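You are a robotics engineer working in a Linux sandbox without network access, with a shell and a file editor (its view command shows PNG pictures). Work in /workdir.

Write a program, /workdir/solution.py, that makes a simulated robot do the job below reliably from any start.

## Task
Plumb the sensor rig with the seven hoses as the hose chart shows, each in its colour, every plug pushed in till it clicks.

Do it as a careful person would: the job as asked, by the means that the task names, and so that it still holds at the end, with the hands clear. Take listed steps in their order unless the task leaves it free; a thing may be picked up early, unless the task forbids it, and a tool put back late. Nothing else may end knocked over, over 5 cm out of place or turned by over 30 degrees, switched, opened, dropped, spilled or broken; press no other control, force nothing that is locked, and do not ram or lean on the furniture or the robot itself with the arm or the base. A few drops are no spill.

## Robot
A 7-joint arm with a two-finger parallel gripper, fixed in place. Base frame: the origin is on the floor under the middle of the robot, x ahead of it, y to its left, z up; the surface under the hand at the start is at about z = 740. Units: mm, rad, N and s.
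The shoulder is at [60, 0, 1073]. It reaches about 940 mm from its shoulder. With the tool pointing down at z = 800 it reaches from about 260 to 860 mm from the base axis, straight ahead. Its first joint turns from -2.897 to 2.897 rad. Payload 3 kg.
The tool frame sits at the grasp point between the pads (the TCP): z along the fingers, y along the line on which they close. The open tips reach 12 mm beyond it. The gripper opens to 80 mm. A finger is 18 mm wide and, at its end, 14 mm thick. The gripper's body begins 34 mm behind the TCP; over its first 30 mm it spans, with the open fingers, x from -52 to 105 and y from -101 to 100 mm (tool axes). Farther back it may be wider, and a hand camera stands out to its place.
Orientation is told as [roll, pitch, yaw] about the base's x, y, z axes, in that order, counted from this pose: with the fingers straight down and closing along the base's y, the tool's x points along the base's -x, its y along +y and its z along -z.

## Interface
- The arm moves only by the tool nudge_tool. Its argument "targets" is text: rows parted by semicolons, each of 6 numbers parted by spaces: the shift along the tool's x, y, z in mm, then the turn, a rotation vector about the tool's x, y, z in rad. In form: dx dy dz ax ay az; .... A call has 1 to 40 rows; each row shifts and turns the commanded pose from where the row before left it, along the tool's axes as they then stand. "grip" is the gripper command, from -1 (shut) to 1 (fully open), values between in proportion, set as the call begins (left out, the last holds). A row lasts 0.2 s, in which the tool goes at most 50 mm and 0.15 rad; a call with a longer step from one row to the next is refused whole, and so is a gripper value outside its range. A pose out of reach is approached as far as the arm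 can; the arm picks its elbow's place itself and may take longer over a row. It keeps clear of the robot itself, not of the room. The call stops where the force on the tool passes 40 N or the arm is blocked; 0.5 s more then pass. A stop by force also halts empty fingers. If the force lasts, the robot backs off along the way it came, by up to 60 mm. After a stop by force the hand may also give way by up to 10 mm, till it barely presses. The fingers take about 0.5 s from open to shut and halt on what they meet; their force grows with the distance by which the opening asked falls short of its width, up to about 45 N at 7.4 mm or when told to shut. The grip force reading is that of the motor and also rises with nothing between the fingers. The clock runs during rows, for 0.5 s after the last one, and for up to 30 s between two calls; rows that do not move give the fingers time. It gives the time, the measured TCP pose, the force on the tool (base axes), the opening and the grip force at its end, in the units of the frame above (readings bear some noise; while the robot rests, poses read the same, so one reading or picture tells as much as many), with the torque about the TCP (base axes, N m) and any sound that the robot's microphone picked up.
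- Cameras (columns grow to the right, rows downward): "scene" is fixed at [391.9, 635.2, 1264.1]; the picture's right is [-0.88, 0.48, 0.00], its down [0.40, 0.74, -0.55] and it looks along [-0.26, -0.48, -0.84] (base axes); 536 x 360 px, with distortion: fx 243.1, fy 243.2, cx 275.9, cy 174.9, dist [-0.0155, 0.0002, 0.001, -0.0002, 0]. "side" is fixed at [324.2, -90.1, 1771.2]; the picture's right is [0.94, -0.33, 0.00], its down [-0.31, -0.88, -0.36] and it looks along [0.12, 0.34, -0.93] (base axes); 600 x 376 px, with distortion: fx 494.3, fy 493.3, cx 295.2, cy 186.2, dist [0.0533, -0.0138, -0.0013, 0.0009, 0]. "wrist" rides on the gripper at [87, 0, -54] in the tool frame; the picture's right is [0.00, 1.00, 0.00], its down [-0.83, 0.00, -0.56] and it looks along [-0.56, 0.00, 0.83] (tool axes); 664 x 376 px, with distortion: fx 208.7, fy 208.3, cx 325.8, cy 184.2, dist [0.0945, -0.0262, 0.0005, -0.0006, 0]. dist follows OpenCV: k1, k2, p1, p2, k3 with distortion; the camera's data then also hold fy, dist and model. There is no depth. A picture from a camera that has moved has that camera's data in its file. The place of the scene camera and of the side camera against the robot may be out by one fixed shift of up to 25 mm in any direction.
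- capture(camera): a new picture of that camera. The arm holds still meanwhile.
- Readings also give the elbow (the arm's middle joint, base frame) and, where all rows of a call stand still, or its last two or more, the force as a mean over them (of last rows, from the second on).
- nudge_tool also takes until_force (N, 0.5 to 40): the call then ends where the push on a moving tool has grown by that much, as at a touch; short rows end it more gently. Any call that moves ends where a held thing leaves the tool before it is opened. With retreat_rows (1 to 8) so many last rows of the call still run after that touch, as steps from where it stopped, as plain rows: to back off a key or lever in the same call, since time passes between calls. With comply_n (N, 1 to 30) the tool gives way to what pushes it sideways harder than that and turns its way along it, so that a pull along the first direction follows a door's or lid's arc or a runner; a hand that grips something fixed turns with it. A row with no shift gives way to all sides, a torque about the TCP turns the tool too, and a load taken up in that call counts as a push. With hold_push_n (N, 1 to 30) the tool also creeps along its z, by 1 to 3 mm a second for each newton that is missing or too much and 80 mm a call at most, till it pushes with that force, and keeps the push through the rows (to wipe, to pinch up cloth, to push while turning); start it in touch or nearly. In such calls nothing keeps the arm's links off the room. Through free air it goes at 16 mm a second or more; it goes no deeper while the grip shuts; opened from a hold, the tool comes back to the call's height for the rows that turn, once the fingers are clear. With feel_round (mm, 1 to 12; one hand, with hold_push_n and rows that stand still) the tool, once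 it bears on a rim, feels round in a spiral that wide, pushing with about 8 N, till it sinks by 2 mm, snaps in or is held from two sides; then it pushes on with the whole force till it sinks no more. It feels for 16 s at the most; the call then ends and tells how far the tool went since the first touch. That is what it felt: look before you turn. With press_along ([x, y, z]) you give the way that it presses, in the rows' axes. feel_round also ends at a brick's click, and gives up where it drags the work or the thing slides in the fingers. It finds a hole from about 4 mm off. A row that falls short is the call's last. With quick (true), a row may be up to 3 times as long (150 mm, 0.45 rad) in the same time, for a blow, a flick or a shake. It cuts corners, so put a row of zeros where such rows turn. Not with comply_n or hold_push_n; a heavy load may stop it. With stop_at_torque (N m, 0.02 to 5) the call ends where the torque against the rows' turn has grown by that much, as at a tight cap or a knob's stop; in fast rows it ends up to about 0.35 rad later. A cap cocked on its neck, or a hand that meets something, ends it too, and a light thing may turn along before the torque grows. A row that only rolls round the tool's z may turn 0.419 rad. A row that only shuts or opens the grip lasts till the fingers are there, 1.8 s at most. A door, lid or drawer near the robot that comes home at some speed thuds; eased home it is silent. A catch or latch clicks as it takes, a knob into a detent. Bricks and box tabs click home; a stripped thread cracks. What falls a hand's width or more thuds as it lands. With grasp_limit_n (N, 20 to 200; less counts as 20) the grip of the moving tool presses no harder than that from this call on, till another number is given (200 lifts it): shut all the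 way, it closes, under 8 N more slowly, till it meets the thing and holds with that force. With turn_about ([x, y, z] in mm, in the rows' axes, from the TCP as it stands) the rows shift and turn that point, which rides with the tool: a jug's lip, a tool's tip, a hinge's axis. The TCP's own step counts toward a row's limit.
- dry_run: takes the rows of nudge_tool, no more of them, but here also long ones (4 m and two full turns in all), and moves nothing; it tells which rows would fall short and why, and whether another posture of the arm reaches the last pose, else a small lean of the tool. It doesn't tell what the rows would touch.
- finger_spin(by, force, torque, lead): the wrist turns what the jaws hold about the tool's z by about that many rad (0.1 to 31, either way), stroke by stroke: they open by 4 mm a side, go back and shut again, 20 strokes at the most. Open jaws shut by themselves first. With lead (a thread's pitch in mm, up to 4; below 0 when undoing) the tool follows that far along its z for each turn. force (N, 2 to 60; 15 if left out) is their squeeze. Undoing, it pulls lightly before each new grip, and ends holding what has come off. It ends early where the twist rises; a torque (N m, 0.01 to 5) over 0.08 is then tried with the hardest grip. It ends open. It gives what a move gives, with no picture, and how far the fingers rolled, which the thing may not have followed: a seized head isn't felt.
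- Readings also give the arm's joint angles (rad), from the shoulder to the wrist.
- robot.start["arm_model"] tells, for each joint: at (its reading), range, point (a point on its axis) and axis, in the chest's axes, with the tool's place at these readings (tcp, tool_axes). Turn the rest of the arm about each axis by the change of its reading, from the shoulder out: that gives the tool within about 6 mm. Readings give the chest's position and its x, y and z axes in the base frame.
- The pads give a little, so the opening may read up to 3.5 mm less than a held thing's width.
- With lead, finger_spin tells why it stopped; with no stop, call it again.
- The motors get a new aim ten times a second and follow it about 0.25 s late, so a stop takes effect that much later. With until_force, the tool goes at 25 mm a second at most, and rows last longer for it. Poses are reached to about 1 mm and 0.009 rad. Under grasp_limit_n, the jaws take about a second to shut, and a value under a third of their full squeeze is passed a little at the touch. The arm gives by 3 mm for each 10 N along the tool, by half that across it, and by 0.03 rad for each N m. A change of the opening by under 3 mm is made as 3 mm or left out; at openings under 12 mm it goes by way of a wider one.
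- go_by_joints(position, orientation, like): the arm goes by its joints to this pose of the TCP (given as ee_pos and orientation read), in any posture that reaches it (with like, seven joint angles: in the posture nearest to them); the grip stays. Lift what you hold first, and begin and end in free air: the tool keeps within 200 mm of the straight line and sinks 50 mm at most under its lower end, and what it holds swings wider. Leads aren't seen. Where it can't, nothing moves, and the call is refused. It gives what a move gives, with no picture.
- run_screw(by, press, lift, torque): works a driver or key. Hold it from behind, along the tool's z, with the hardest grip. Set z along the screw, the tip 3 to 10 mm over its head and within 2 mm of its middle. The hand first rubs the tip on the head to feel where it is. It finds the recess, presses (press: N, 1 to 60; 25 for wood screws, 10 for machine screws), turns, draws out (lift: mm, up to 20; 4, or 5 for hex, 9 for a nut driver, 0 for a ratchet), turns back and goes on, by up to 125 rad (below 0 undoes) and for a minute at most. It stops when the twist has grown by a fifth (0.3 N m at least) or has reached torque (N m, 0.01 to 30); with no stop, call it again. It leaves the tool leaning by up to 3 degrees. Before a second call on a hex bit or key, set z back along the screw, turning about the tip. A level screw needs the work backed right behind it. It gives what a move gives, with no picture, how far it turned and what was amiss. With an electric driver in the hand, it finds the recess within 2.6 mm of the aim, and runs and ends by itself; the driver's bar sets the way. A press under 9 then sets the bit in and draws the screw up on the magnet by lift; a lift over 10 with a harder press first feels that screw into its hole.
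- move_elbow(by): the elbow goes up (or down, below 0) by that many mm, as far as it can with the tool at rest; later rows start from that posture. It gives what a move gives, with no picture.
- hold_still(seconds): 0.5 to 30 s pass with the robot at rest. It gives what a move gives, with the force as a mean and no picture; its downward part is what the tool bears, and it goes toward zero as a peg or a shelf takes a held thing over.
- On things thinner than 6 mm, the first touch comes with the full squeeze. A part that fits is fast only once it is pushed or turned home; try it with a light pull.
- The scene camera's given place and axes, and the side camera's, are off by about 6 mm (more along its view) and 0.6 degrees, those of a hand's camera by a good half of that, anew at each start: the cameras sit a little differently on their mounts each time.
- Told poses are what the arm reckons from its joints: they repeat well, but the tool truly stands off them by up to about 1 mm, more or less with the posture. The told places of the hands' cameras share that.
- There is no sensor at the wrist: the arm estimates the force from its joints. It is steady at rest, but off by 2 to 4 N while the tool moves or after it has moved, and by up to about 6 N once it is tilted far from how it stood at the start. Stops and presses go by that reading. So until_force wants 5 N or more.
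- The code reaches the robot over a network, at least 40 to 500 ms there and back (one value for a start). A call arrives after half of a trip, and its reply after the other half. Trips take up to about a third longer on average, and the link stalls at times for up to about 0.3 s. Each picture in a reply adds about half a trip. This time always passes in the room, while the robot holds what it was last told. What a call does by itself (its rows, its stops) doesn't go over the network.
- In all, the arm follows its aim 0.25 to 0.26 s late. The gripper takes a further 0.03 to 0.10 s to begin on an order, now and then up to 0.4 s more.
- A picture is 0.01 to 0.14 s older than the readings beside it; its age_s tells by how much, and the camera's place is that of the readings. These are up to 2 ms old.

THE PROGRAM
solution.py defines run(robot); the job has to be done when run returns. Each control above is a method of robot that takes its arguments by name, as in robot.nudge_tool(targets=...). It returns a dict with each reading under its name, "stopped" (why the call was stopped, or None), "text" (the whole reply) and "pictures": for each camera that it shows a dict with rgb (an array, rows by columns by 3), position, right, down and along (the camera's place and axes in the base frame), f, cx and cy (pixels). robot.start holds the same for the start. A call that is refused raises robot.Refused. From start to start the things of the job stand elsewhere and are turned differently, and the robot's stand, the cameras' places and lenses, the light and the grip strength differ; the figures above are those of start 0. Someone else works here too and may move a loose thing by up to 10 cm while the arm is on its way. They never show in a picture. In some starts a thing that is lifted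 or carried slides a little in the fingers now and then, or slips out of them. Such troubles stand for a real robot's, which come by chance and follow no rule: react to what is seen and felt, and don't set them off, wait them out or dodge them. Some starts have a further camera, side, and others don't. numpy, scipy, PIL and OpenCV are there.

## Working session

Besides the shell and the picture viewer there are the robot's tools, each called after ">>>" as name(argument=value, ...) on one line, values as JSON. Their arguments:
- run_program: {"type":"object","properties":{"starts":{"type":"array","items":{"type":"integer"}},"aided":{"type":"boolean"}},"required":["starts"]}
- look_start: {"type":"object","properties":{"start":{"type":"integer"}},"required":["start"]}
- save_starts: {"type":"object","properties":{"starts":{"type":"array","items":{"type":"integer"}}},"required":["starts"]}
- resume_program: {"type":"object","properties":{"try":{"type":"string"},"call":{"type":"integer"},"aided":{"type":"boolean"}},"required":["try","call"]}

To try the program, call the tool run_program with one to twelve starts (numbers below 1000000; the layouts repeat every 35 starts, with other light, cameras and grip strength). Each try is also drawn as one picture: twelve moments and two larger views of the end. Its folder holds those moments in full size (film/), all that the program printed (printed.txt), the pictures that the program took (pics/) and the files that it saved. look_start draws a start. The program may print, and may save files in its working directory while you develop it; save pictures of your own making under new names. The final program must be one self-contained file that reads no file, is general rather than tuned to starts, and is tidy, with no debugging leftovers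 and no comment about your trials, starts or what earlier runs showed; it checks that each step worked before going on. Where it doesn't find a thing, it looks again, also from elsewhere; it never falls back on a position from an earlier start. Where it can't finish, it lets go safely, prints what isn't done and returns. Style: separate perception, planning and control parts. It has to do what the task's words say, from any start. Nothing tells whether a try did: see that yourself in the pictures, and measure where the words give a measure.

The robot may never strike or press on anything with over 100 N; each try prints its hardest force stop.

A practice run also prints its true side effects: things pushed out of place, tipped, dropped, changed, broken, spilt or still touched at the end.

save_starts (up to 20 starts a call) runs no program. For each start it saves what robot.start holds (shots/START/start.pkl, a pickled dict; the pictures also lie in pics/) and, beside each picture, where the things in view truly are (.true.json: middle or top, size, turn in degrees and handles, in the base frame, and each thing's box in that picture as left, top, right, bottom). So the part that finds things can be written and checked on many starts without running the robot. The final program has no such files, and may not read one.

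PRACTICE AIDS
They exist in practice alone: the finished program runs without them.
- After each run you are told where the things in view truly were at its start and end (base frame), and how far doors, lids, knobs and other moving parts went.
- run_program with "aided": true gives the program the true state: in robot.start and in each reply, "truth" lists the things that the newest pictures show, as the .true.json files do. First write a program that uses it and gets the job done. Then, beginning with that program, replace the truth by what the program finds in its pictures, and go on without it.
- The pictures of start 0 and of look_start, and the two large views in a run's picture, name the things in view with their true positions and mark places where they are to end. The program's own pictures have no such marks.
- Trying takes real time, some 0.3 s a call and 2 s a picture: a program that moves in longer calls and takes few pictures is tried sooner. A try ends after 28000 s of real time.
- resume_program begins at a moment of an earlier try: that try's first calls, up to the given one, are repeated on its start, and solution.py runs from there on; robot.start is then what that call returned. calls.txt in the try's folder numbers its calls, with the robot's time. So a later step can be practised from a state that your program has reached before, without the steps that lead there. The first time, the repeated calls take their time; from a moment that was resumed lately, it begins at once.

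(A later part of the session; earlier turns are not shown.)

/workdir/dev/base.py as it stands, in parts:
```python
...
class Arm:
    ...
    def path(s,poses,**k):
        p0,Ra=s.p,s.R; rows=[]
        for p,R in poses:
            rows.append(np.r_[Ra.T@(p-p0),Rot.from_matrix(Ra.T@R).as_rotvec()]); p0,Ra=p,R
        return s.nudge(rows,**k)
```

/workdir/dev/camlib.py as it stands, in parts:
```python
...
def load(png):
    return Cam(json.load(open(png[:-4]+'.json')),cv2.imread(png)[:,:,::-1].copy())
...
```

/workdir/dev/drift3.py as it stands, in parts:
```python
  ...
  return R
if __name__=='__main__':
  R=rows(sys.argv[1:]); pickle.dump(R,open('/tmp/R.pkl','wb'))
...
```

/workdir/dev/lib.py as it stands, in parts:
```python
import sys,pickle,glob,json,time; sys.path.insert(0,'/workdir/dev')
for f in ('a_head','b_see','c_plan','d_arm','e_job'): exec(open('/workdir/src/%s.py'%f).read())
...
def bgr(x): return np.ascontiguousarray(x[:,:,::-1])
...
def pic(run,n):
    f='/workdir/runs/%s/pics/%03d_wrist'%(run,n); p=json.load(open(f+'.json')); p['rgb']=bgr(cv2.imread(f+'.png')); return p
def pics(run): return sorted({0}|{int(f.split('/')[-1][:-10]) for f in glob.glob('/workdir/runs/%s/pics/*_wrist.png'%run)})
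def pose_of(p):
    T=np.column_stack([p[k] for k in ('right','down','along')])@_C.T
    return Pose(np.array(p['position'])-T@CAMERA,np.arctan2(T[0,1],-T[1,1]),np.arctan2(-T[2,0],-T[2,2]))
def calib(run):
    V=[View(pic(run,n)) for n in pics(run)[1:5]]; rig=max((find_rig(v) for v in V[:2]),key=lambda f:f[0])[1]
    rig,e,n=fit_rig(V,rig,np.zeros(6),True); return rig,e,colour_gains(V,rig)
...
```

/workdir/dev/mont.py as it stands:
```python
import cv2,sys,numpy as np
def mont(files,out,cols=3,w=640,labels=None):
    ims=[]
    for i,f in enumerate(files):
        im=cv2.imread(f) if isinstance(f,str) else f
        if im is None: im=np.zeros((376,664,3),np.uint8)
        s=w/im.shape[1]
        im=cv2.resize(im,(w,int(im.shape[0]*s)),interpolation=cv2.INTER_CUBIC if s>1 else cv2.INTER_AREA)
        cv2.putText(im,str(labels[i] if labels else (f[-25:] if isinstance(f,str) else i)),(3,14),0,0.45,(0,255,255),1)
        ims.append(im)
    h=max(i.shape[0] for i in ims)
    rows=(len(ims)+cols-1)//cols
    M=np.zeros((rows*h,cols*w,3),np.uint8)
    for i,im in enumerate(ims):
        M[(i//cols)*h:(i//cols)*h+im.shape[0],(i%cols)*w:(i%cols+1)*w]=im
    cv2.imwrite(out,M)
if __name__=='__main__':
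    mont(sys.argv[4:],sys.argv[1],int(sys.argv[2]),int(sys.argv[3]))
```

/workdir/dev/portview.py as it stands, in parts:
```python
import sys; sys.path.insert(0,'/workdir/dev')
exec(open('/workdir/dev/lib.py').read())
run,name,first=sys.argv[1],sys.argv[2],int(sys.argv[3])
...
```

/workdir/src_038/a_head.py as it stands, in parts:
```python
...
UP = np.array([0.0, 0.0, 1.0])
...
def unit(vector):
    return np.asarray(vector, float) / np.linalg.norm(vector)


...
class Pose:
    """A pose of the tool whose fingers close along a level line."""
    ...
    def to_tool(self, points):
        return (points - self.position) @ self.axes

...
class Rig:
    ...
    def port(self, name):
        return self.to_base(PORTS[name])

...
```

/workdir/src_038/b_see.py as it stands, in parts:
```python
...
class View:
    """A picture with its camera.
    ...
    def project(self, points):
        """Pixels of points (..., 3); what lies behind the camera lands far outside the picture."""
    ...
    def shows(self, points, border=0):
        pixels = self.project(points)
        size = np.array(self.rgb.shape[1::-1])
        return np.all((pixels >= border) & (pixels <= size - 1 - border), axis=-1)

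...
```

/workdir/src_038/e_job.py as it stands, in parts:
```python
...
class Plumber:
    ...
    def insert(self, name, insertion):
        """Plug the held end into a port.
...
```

View /workdir/view/a.png

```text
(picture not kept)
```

```bash
cd /workdir; ls runs | awk -F_ '{print $1}' | uniq -c | tail -12; sed -n 1,400p runs/038_start455000/log.txt | grep -v "pic [0-9]*$" | grep -E "insert|sight|turn_up|find_hole|push|snap|regrip|stand_over" | head -40 | cut -c1-220
```

```text
     12 026
      1 027
      1 028
      1 029
     12 030
      1 031
     12 032
     12 034
      1 035
     12 037
     12 038
     12 039
 117.5 >> insert [G Ins(Pose([ 122 -150   77] h135 t25))] call 56 q [ 0.4  0.4 -0.1  2.1 -0.5  0.2  0.7] skew 0.02
 130.1    turn_upright None  Hold([-4.8 -0.4 13.4] 66) ball [-10.4  -0.2   6.5] F [ 0.6  0.4 -2.2] 
 140.0    find_hole None -0.5 2.3  ball [ 0.  -0.2  0.8] F [ 0.1 -1.3  0.8] 
 150.3    push False   ball [ 0.2 -0.2 -4.7] F [-5.1  0.7  3.9] 10@30 14@28 18@28 22@27 23@27 20@26 4@25
 154.6    regrip None   ball [ 0.4 -0.1 -5.1] F [ 1.3 -0.5  0.2] 
 160.4    push True   ball [-0.1 -0.7 -7.4] F [ 0.2 -2.2  4.5] 12@24 17@24 21@22 4@22
 214.7 >> insert [F Ins(Pose([119 -86  82] h135 t20))] call 109 q [ 0.4  0.2  0.   2.2 -0.3  0.5  0.7] skew 0.07
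 228.7    turn_upright None  Hold([-6.3 -0.6 10.5] 72) ball [-8.9 -0.2  6.1] F [ 0.2 -0.8 -1.9] 
 238.7    find_hole None 0.2 1.9  ball [-0.5 -0.3  0.5] F [ 0.5 -1.1  0. ] 
 247.4    push True   ball [-0.7 -0.2 -6.4] F [-3.3 -0.9  5.8] 8@26 14@25 18@24 18@22 18@21 6@21
 317.7 >> insert [H Ins(Pose([ 121 -197   80] h135 t20))] call 158 q [ 0.5  0.4 -0.2  2.  -0.   0.3  0.3] skew 0.17
 330.5    turn_upright None  Hold([-5.7 -1.  12.2] 70) ball [-9.9 -0.1  5.9] F [ 1.   0.2 -1.6] 
 340.6    find_hole None 0.0 2.0  ball [0.1 0.4 0.6] F [ 1.  -1.6  0.7] 
 350.6    push False   ball [-0.4  0.3 -3.2] F [-5.2 -0.3  5.8] 9@28 13@28 17@27 20@26 22@26 23@25 6@26
 354.9    regrip None   ball [-0.1 -1.2 -5.6] F [ 2.9 -1.1  0. ] 
 362.2    push True   ball [-0.5 -0.8 -9.5] F [-1.7 -0.2  4.6] 10@24 16@24 20@23 21@20 5@20
 414.0 >> insert [V Ins(Pose([  9 -14  78] h125 t20))] call 212 q [ 0.3 -0.2  0.2  2.6 -0.4  0.5  1. ] skew 0.24
 429.2    turn_upright None  Hold([-6.1 -0.7 10.5] 71) ball [-8.5 -0.7  6.4] F [ 1.8  0.  -0.8] 
 438.8    find_hole None 0.6 1.5  ball [-0.8 -0.1  0.5] F [ 2.3 -0.3  0.8] 
 449.0    push True   ball [-0.5 -0.2 -7.2] F [-4.  -4.3 -2.2] 11@26 16@25 21@24 23@23 20@22 18@20 -2@20
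 525.4 >> insert [A Ins(Pose([  37 -133   68] h125 t20))] call 264 q [ 0.6  0.2 -0.3  2.4 -0.4  0.3  0.8] skew 0.24
 539.0    turn_upright None  Hold([-6.6 -1.4  9.3] 71) ball [-10.1  -0.9   6.2] F [ 0.5  0.3 -2.5] 
 552.7    find_hole None 0.1 0.1 2.1  ball [-0.5  0.7  0.5] F [ 1.7 -0.7  0.6] 
 562.8    push False   ball [-0.6  0.7 -6. ] F [-5.1 -3.3  1.3] 10@25 16@24 19@23 23@23 20@23 22@21 1@20
 567.4    regrip None   ball [-0.5 -0.4 -4.8] F [ 1.4 -0.4  0. ] 
 573.3    push True   ball [-0.8 -1.2 -6.5] F [ 0.4 -2.2  1.9] 11@25 20@25 25@23 2@23
 632.2 >> insert [4 Ins(Pose([-23 -52  78] h125 t20))] call 326 q [ 0.1 -0.2  0.3  2.6 -0.3  0.4  0.8] skew 0.38
 647.8    turn_upright None  Hold([-5.9 -1.1 11.4] 71) ball [-10.   -0.4   6.9] F [ 0.6  0.  -0.2] 
 661.1    find_hole None 0.1 0.8 1.4  ball [-1.2  0.4  1.2] F [ 1.2 -0.5  0.3] 
 669.9    push True   ball [-0.6  0.3 -6.8] F [-2.1 -4.6 -2.1] 9@28 17@26 21@25 20@23 21@21 -2@21
 747.1 >> insert [C Ins(Pose([ -23 -134   68] h115 t20))] call 380 q [ 0.7  0.1 -0.5  2.5 -0.5  0.3  1.1] skew 0.42
 761.9    turn_upright None  Hold([-6.3 -1.5 10.2] 71) ball [-9.8 -0.9  5.8] F [ 1.6 -1.  -0.9] 
 775.1    find_hole None 0.1 0.3 1.9  ball [-0.4  0.6  0.6] F [ 1.3 -0.2  0.2] 
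 785.2    push False   ball [-0.2  0.8 -3.8] F [-5.6 -3.1  0.9] 10@26 16@25 21@24 22@23 21@23 23@23 1@23
 789.6    regrip None   ball [ 0.3 -0.3 -4.9] F [ 1.2 -1.3 -0.2] 
 795.5    push True   ball [ 0.5 -1.  -8.4] F [ 0.6 -3.3 -0.3] 14@24 21@24 21@21 -0@21
 852.6 >> insert [2 Ins(Pose([ 36 -54  78] h105 t20))] call 442 q [ 0.1 -0.   0.4  2.4 -0.5  0.6  1.3] skew 0.44
 868.4    turn_upright None  Hold([-6.4 -0.7 10.4] 72) ball [-10.2  -0.4   6. ] F [ 2.1 -0.5 -2.8] 
 878.1    find_hole None 0.2 2.3  ball [-0.8 -0.1  0.1] F [ 0.2 -1.   1.7] 
 885.5    push True   ball [ 0.4 -0.2 -6.5] F [-2.6 -1.1 -1.6] 10@26 16@25 18@24 19@21 -2@20
```

```bash
cd /workdir; cat > dev/pinch.py <<'EOF'
import sys,os; sys.path.insert(0,'/workdir/dev')
exec(open('/workdir/dev/lib.py').read())
from multiprocessing import Pool
RUNS=sorted(r for r in os.listdir('/workdir/runs') if r[:3] in sys.argv[1].split(','))
def info(run):
    f='/workdir/runs/%s/cal.pkl'%run
    if os.path.exists(f): return pickle.load(open(f,'rb'))
    rig,e,g=calib(run); N=pics(run); poses={}
    for n in N:
        p=json.load(open('/workdir/runs/%s/pics/%03d_wrist.json'%(run,n))) if os.path.exists('/workdir/runs/%s/pics/%03d_wrist.json'%(run,n)) else None
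        if p: q=pose_of(p); poses[n]=(q.position,q.heading,q.tilt,np.array(p['position']))
    r=(rig.origin,rig.yaw,e,g,poses); pickle.dump(r,open(f,'wb')); return r
def last_sight(rig,poses,name):
    P=rig.port(name); S=[n for n,p in poses.items() if np.linalg.norm((p[0]-P)[:2])<28 and p[0][2]-P[2]<62]
    return S
if __name__=='__main__':
    with Pool(4) as pool: I=pool.map(info,RUNS)
    name=sys.argv[2]; T=[]
    for run,(o,yaw,e,g,poses) in zip(RUNS,I):
        rig=Rig(o,yaw); P=rig.port(name)+UP*4; S=last_sight(rig,poses,name); last=max(S)
        C=sorted((np.linalg.norm(p[3]-P),n) for n,p in poses.items() if n>last); got=[]
        for d,n in C:
            v=View(pic(run,n),e,g)
            if not v.shows(P[None],15)[0]: continue
            way=unit(v.position-P); loc=Pose(*poses[n][:3]).to_tool(P)
            if way[2]>0.93 or v.project(P[None])[0,1]>270 or any(way@w>0.9 for w,_ in got): continue
            c=v.project(P[None])[0]; s=d/65
            im=cv2.warpAffine(bgr(v.rgb),np.array([[s,0,65-c[0]*s],[0,s,65-c[1]*s]]),(130,130),flags=cv2.INTER_CUBIC)
            im=(255*(im/255.)**0.75).astype(np.uint8); got.append((way,im))
            if len(got)==2: break
        ims=[i for _,i in got]+[np.zeros((130,130,3),np.uint8)]*2; t=np.hstack(ims[:2]+[np.zeros((130,4,3),np.uint8)])
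        cv2.putText(t,run[1:3]+'_'+run[9:],(2,11),0,0.4,(0,255,255),1); T.append(t)
    while len(T)%6: T.append(T[0]*0)
    cv2.imwrite('/workdir/view/p%s.png'%name,np.vstack([np.hstack(T[i:i+6]) for i in range(0,len(T),6)]))
EOF
nproc; time python3 dev/pinch.py 037,038,039 C; for p in B D 2 A; do python3 dev/pinch.py 037,038,039 $p; done
```

```text
2
real	0m27.453s
user	0m45.700s
sys	0m2.052s
```

View /workdir/view/pC.png

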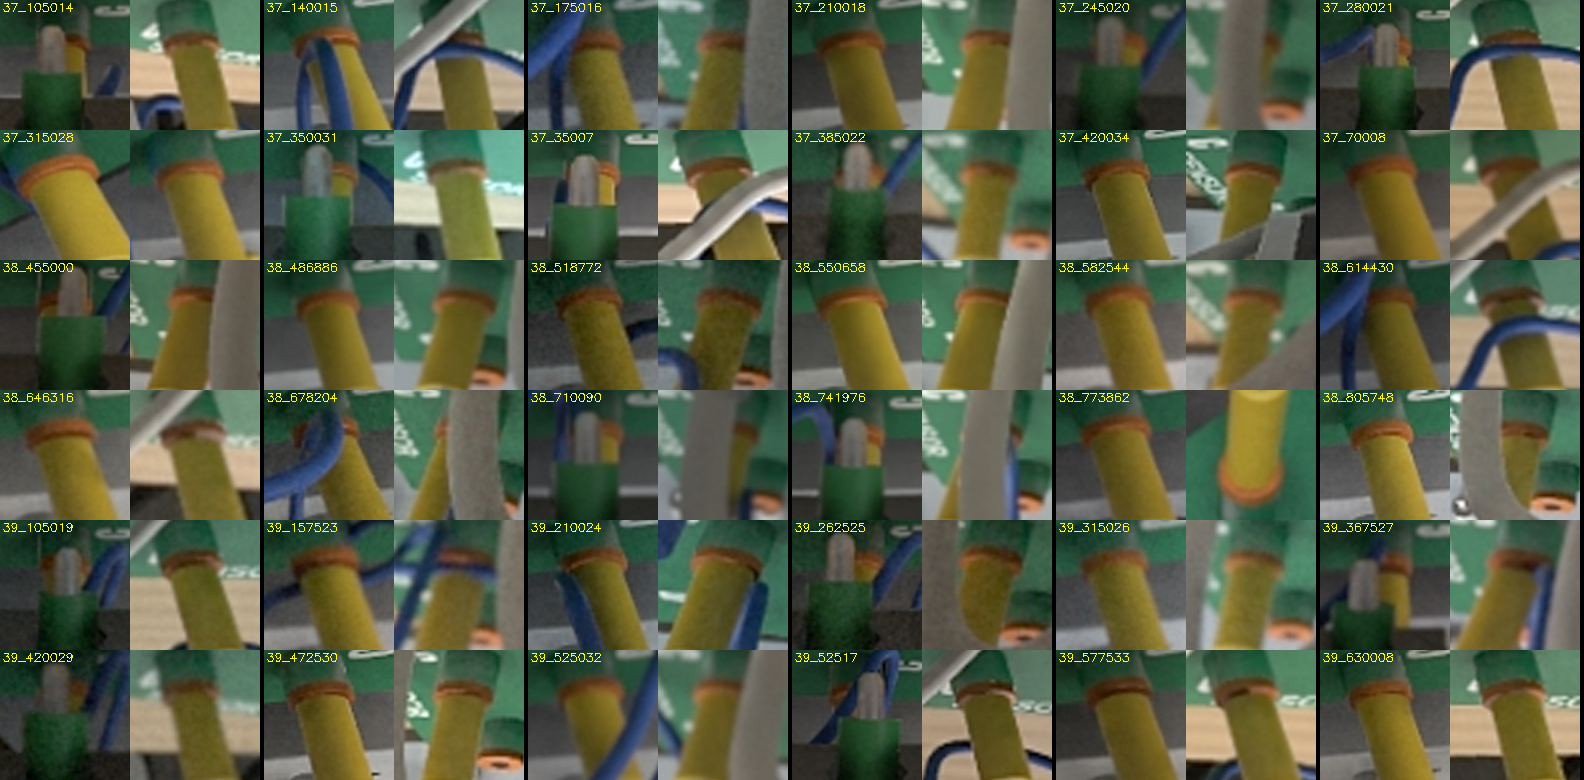

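View /workdir/view/pB.png

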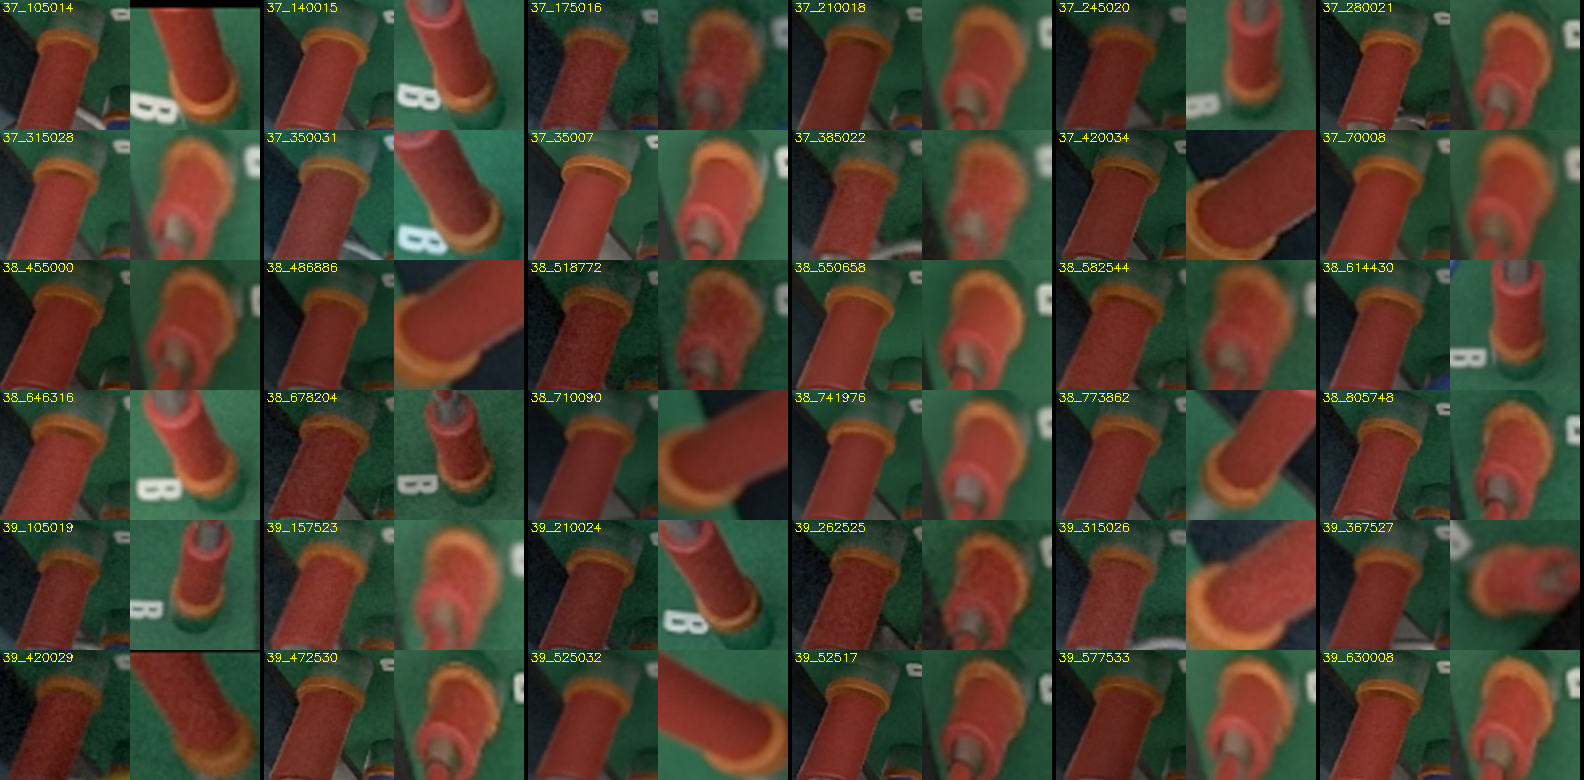

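View /workdir/view/pD.png

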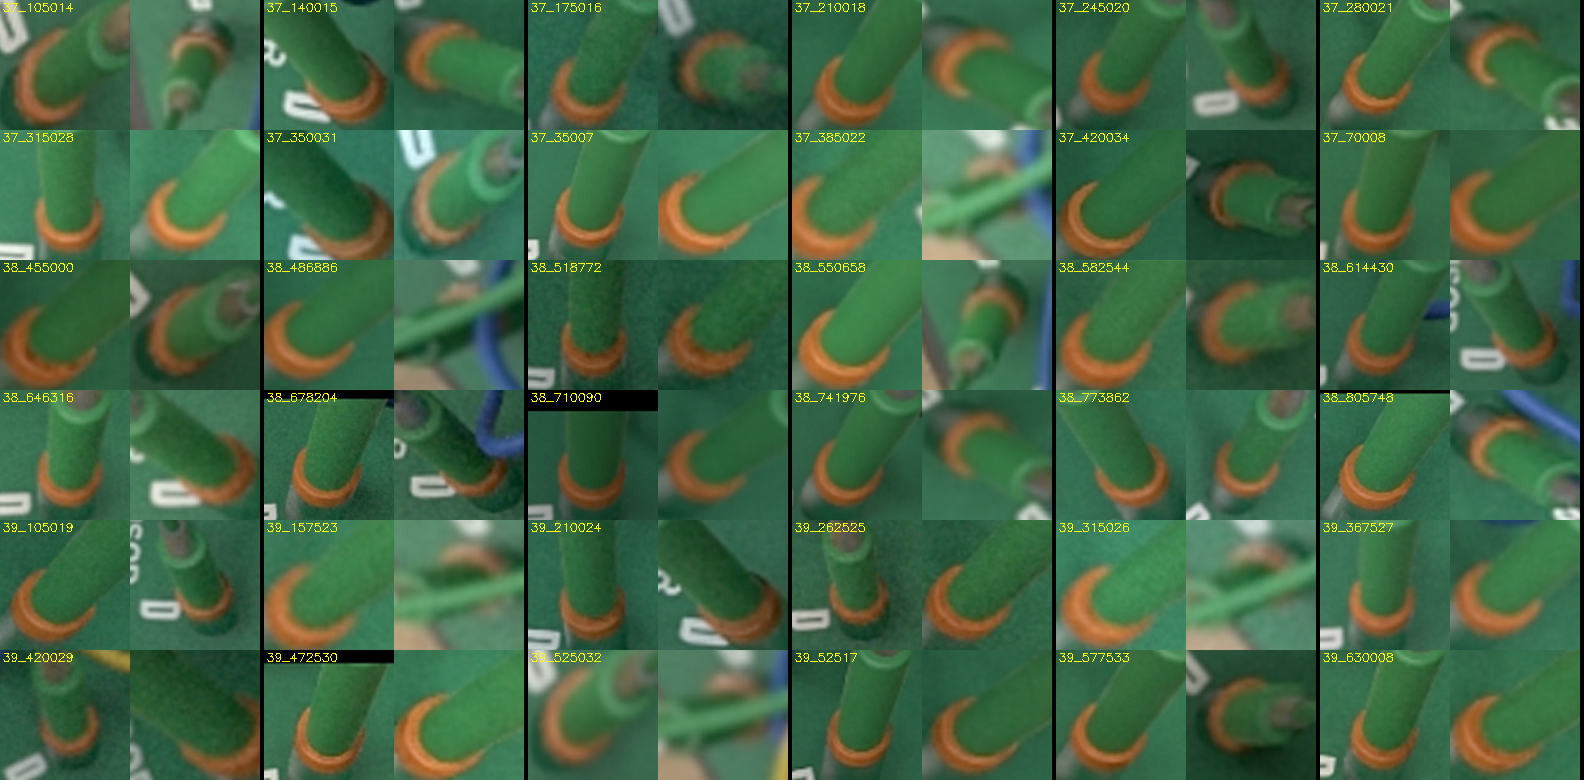

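View /workdir/view/p2.png

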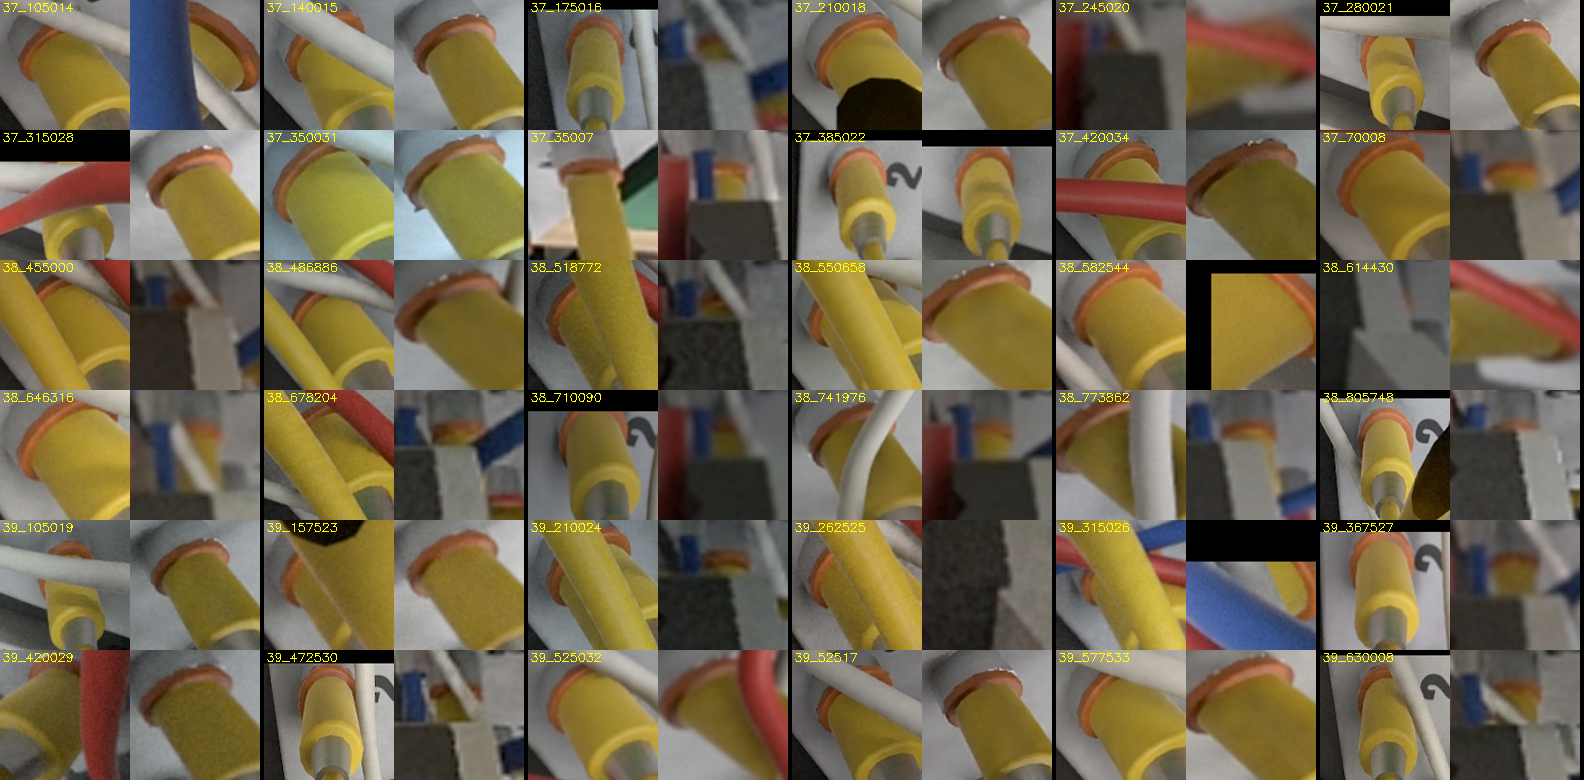

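View /workdir/view/pA.png

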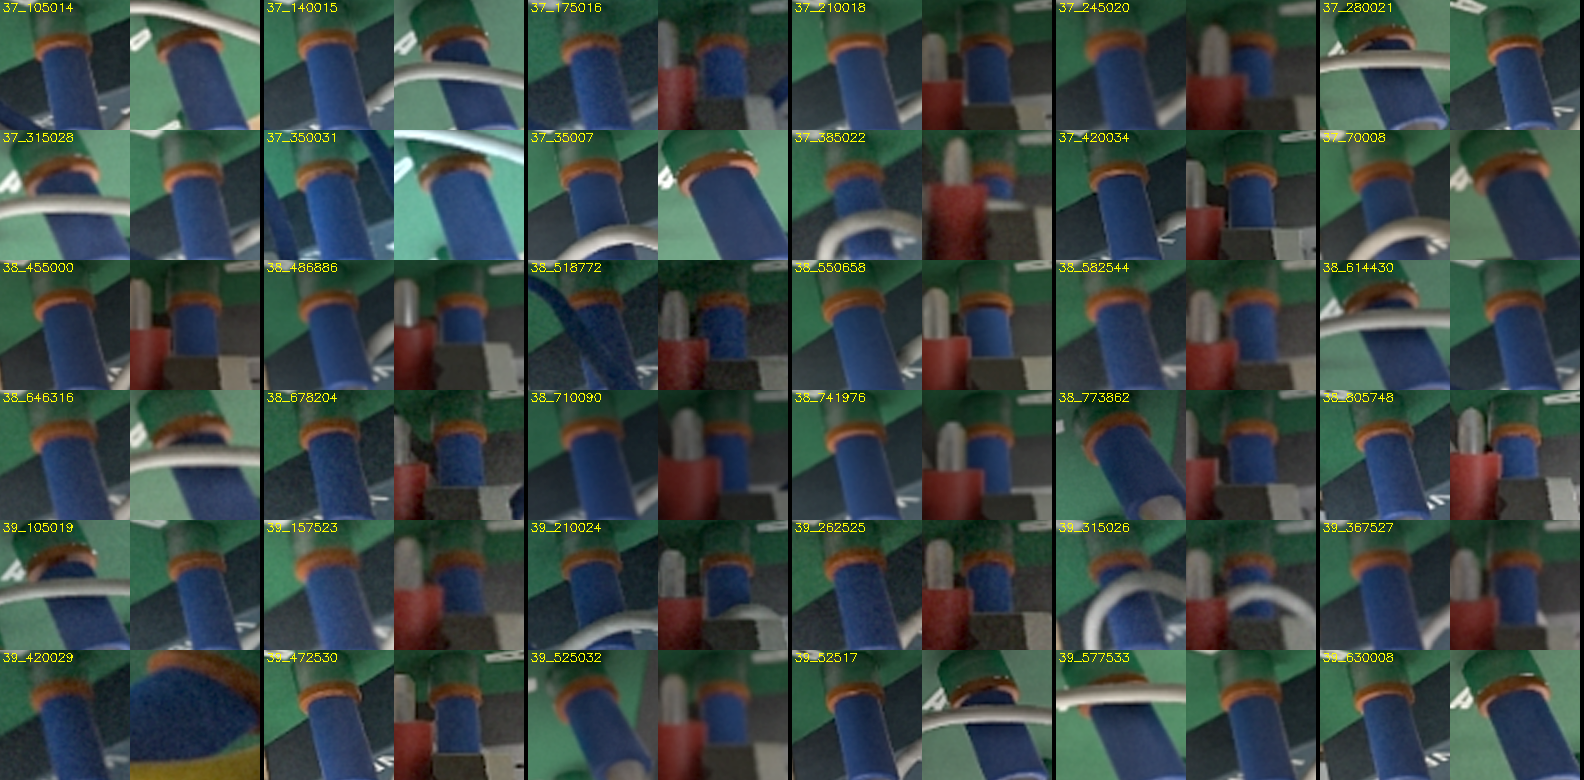

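```bash
cd /workdir; for r in 037_start140015 037_start280021 038_start678204; do echo == $r; awk '/>> insert \[C/{f=1} f{print} />> plug_next/{if(f)exit}' runs/$r/log.txt | grep -v "  pic [0-9]*$" | cut -c1-200; done
cat > dev/sightC.py <<'EOF'
import sys,os; sys.path.insert(0,'/workdir/dev')
sys.argv=[sys.argv[0]]+sys.argv[1:]
src=open('/workdir/dev/pinch.py').read().split("if __name__")[0]; exec(src)
name=sys.argv[2]; T=[]
for run in RUNS:
    o,yaw,e,g,poses=info(run); rig=Rig(o,yaw); S=last_sight(rig,poses,name); n=max(S)
    im=bgr(pic(run,n)['rgb'])[110:376,190:460]; im=(255*(im/255.)**0.7).astype(np.uint8); im=cv2.resize(im,(200,197))
    cv2.putText(im,run[1:3]+'_'+run[9:]+' h%d n%d'%(np.degrees(poses[n][1]-yaw)%360,len(S)),(2,11),0,0.4,(0,255,255),1); T.append(im)
while len(T)%8: T.append(T[0]*0)
cv2.imwrite('/workdir/view/a.png',np.vstack([np.hstack(T[i:i+8]) for i in range(0,len(T),8)]))
EOF
python3 dev/sightC.py 037,038,039 C
```

```text
== 037_start140015
 653.4 >> insert [C Ins(Pose([ -21 -133   68] h122 t20))] call 382 q [ 0.2  0.2 -0.5  2.4 -0.5  0.4  1.4] skew 0.38
 654.3    elbow q [ 0.2  0.2 -0.5  2.4 -0.5  0.4  1.4] skew 0.38 > q [ 0.2  0.2 -0.5  2.4 -0.5  0.4  1.4] skew 0.38 
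 657.5 sight slide -1.9 y 0.5 score 0.61 port 0.90 [-0.1 -0.6  0. ] pic 68
 666.0    turn_upright None  Hold([-6.4  0.5 10. ] 71) ball [-9.4 -0.9  6.6] F [ 0.2  0.8 -0.9] 
 674.7    find_hole None 0.3 1.8  ball [-0.6 -0.2  0.4] F [-0.4 -0.3  0.6] 
 683.5    push False   ball [ 0.1 -0.1 -4.2] F [-1.6 -4.3 -1.4] 11@26 15@24 22@23 20@23 23@23 25@22 -1@22
 687.0    regrip None   ball [ 0.9 -0.5 -4.5] F [-0.1  1.6  0.2] 
 693.4    push True   ball [ 1.1  0.4 -7.1] F [-1.6 -3.2  0.9] 15@25 21@25 26@24 27@22 1@22
 693.4 seat  -> None
 702.0 >> plug_next [yellow] call 416 q [ 0.2  0.  -0.4  2.4 -0.5  0.6  1.4] skew 0.37
== 037_start280021
 731.5 >> insert [C Ins(Pose([ -22 -134   68] h119 t20))] call 404 q [ 1.6  0.1 -2.1  2.8 -0.4  0.2  0.9] skew 2.05
 732.5    elbow q [ 1.6  0.1 -2.1  2.8 -0.4  0.2  0.9] skew 2.05 > q [ 1.6  0.1 -2.1  2.8 -0.4  0.2  0.9] skew 2.05 
 736.0 sight slide -1.4 y -0.4 score 0.62 port 0.90 [-1.3 -0.6  0. ] pic 74
 745.3    turn_upright None  Hold([-6.2 -0.4 10.5] 71) ball [-10.4  -0.5   6.6] F [ 0.  -2.3 -0.3] 
 754.6    find_hole None -0.2 3.1  ball [-1.6  0.1 -0.3] F [-0.3 -1.5  1.8] 
 764.0    push False   ball [-0.9  0.  -3.7] F [-3.1 -1.  -8.4] 14@25 22@24 22@23 23@23 25@23 25@23 -8@23
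 767.8    regrip None   ball [-1.6 -0.9 -4.8] F [-2.1  0.9 -0.5] 
 773.4    push True   ball [-1.1  0.  -5.9] F [-1.7 -3.6 -9.4] 18@25 23@25 29@23 -9@24
 773.4 seat  -> None
 782.4 >> plug_next [yellow] call 437 q [ 0.5 -0.6 -1.   2.7 -1.1  0.8  1.4] skew 0.93
== 038_start678204
 667.2 >> insert [C Ins(Pose([ -21 -133   68] h121 t20))] call 358 q [ 0.5  0.1 -0.2  2.5 -0.6  0.3  1. ] skew 0.07
 670.3 sight slide -1.9 y -0.4 score 0.60 port 0.90 [-0.3 -1.1  0. ] pic 67
 679.2    turn_upright None  Hold([-6.4 -0.4 10.1] 72) ball [-9.5 -0.6  6.1] F [ 0.9  0.9 -1. ] 
 688.0    find_hole None 0.6 1.8  ball [-0.4 -1.2  0.2] F [-0.2 -0.1  0.7] 
 697.5    push False   ball [-0.2 -0.6 -3.4] F [-2.  -3.9 -0.2] 11@26 17@24 20@24 22@24 24@24 24@23 -0@23
 701.1    regrip None   ball [-0.3 -0.7 -4.4] F [-0.3 -1.4  1.2] 
 714.1    push True   ball [-0.2 -0.7 -7.1] F [-4.4 -5.2  0.5] 13@25 22@25 27@25 28@24 30@24 31@23 32@23 26@23 28@22 0@22
 714.1 seat  -> None
 723.0 >> plug_next [yellow] call 396 q [ 0.5 -0.1 -0.2  2.5 -0.5  0.5  1. ] skew 0.07
```

View /workdir/view/a.png

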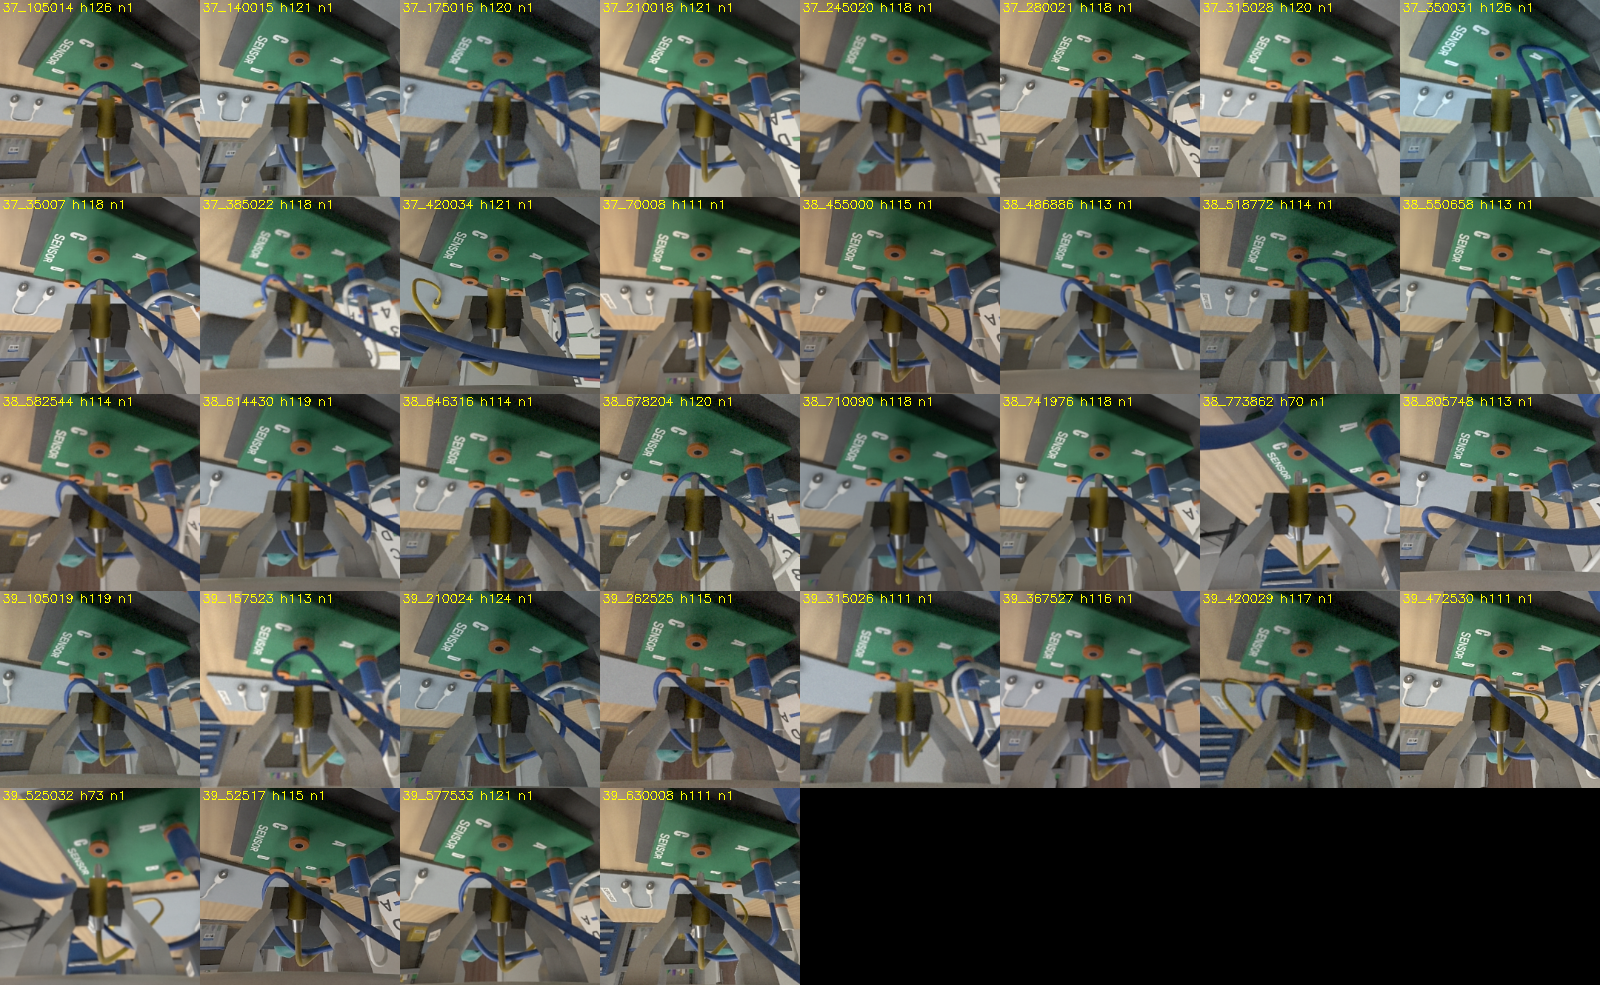

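```bash
cd /workdir; cat > dev/sightC2.py <<'EOF'
import sys,os; sys.path.insert(0,'/workdir/dev')
src=open('/workdir/dev/pinch.py').read().split("if __name__")[0]; exec(src)
name=sys.argv[2]; T=[]
for run in RUNS:
    if run[9:] not in sys.argv[3:]: continue
    o,yaw,e,g,poses=info(run); rig=Rig(o,yaw); S=last_sight(rig,poses,name); N=sorted(poses); i=N.index(max(S))
    for n in N[i-2:i+1]:
        im=bgr(pic(run,n)['rgb'])[40:376,130:540]; im=(255*(im/255.)**0.7).astype(np.uint8); im=cv2.resize(im,(266,218))
        cv2.putText(im,run[1:3]+'_'+run[9:]+' z%d'%(poses[n][0][2]-rig.port(name)[2]),(2,11),0,0.4,(0,255,255),1); T.append(im)
while len(T)%6: T.append(T[0]*0)
cv2.imwrite('/workdir/view/a.png',np.vstack([np.hstack(T[i:i+6]) for i in range(0,len(T),6)]))
EOF
python3 dev/sightC2.py 037,038,039 C 140015 280021 420034 805748 678204 157523 367527 315026 525032 630008
```

```text
(no output)
```

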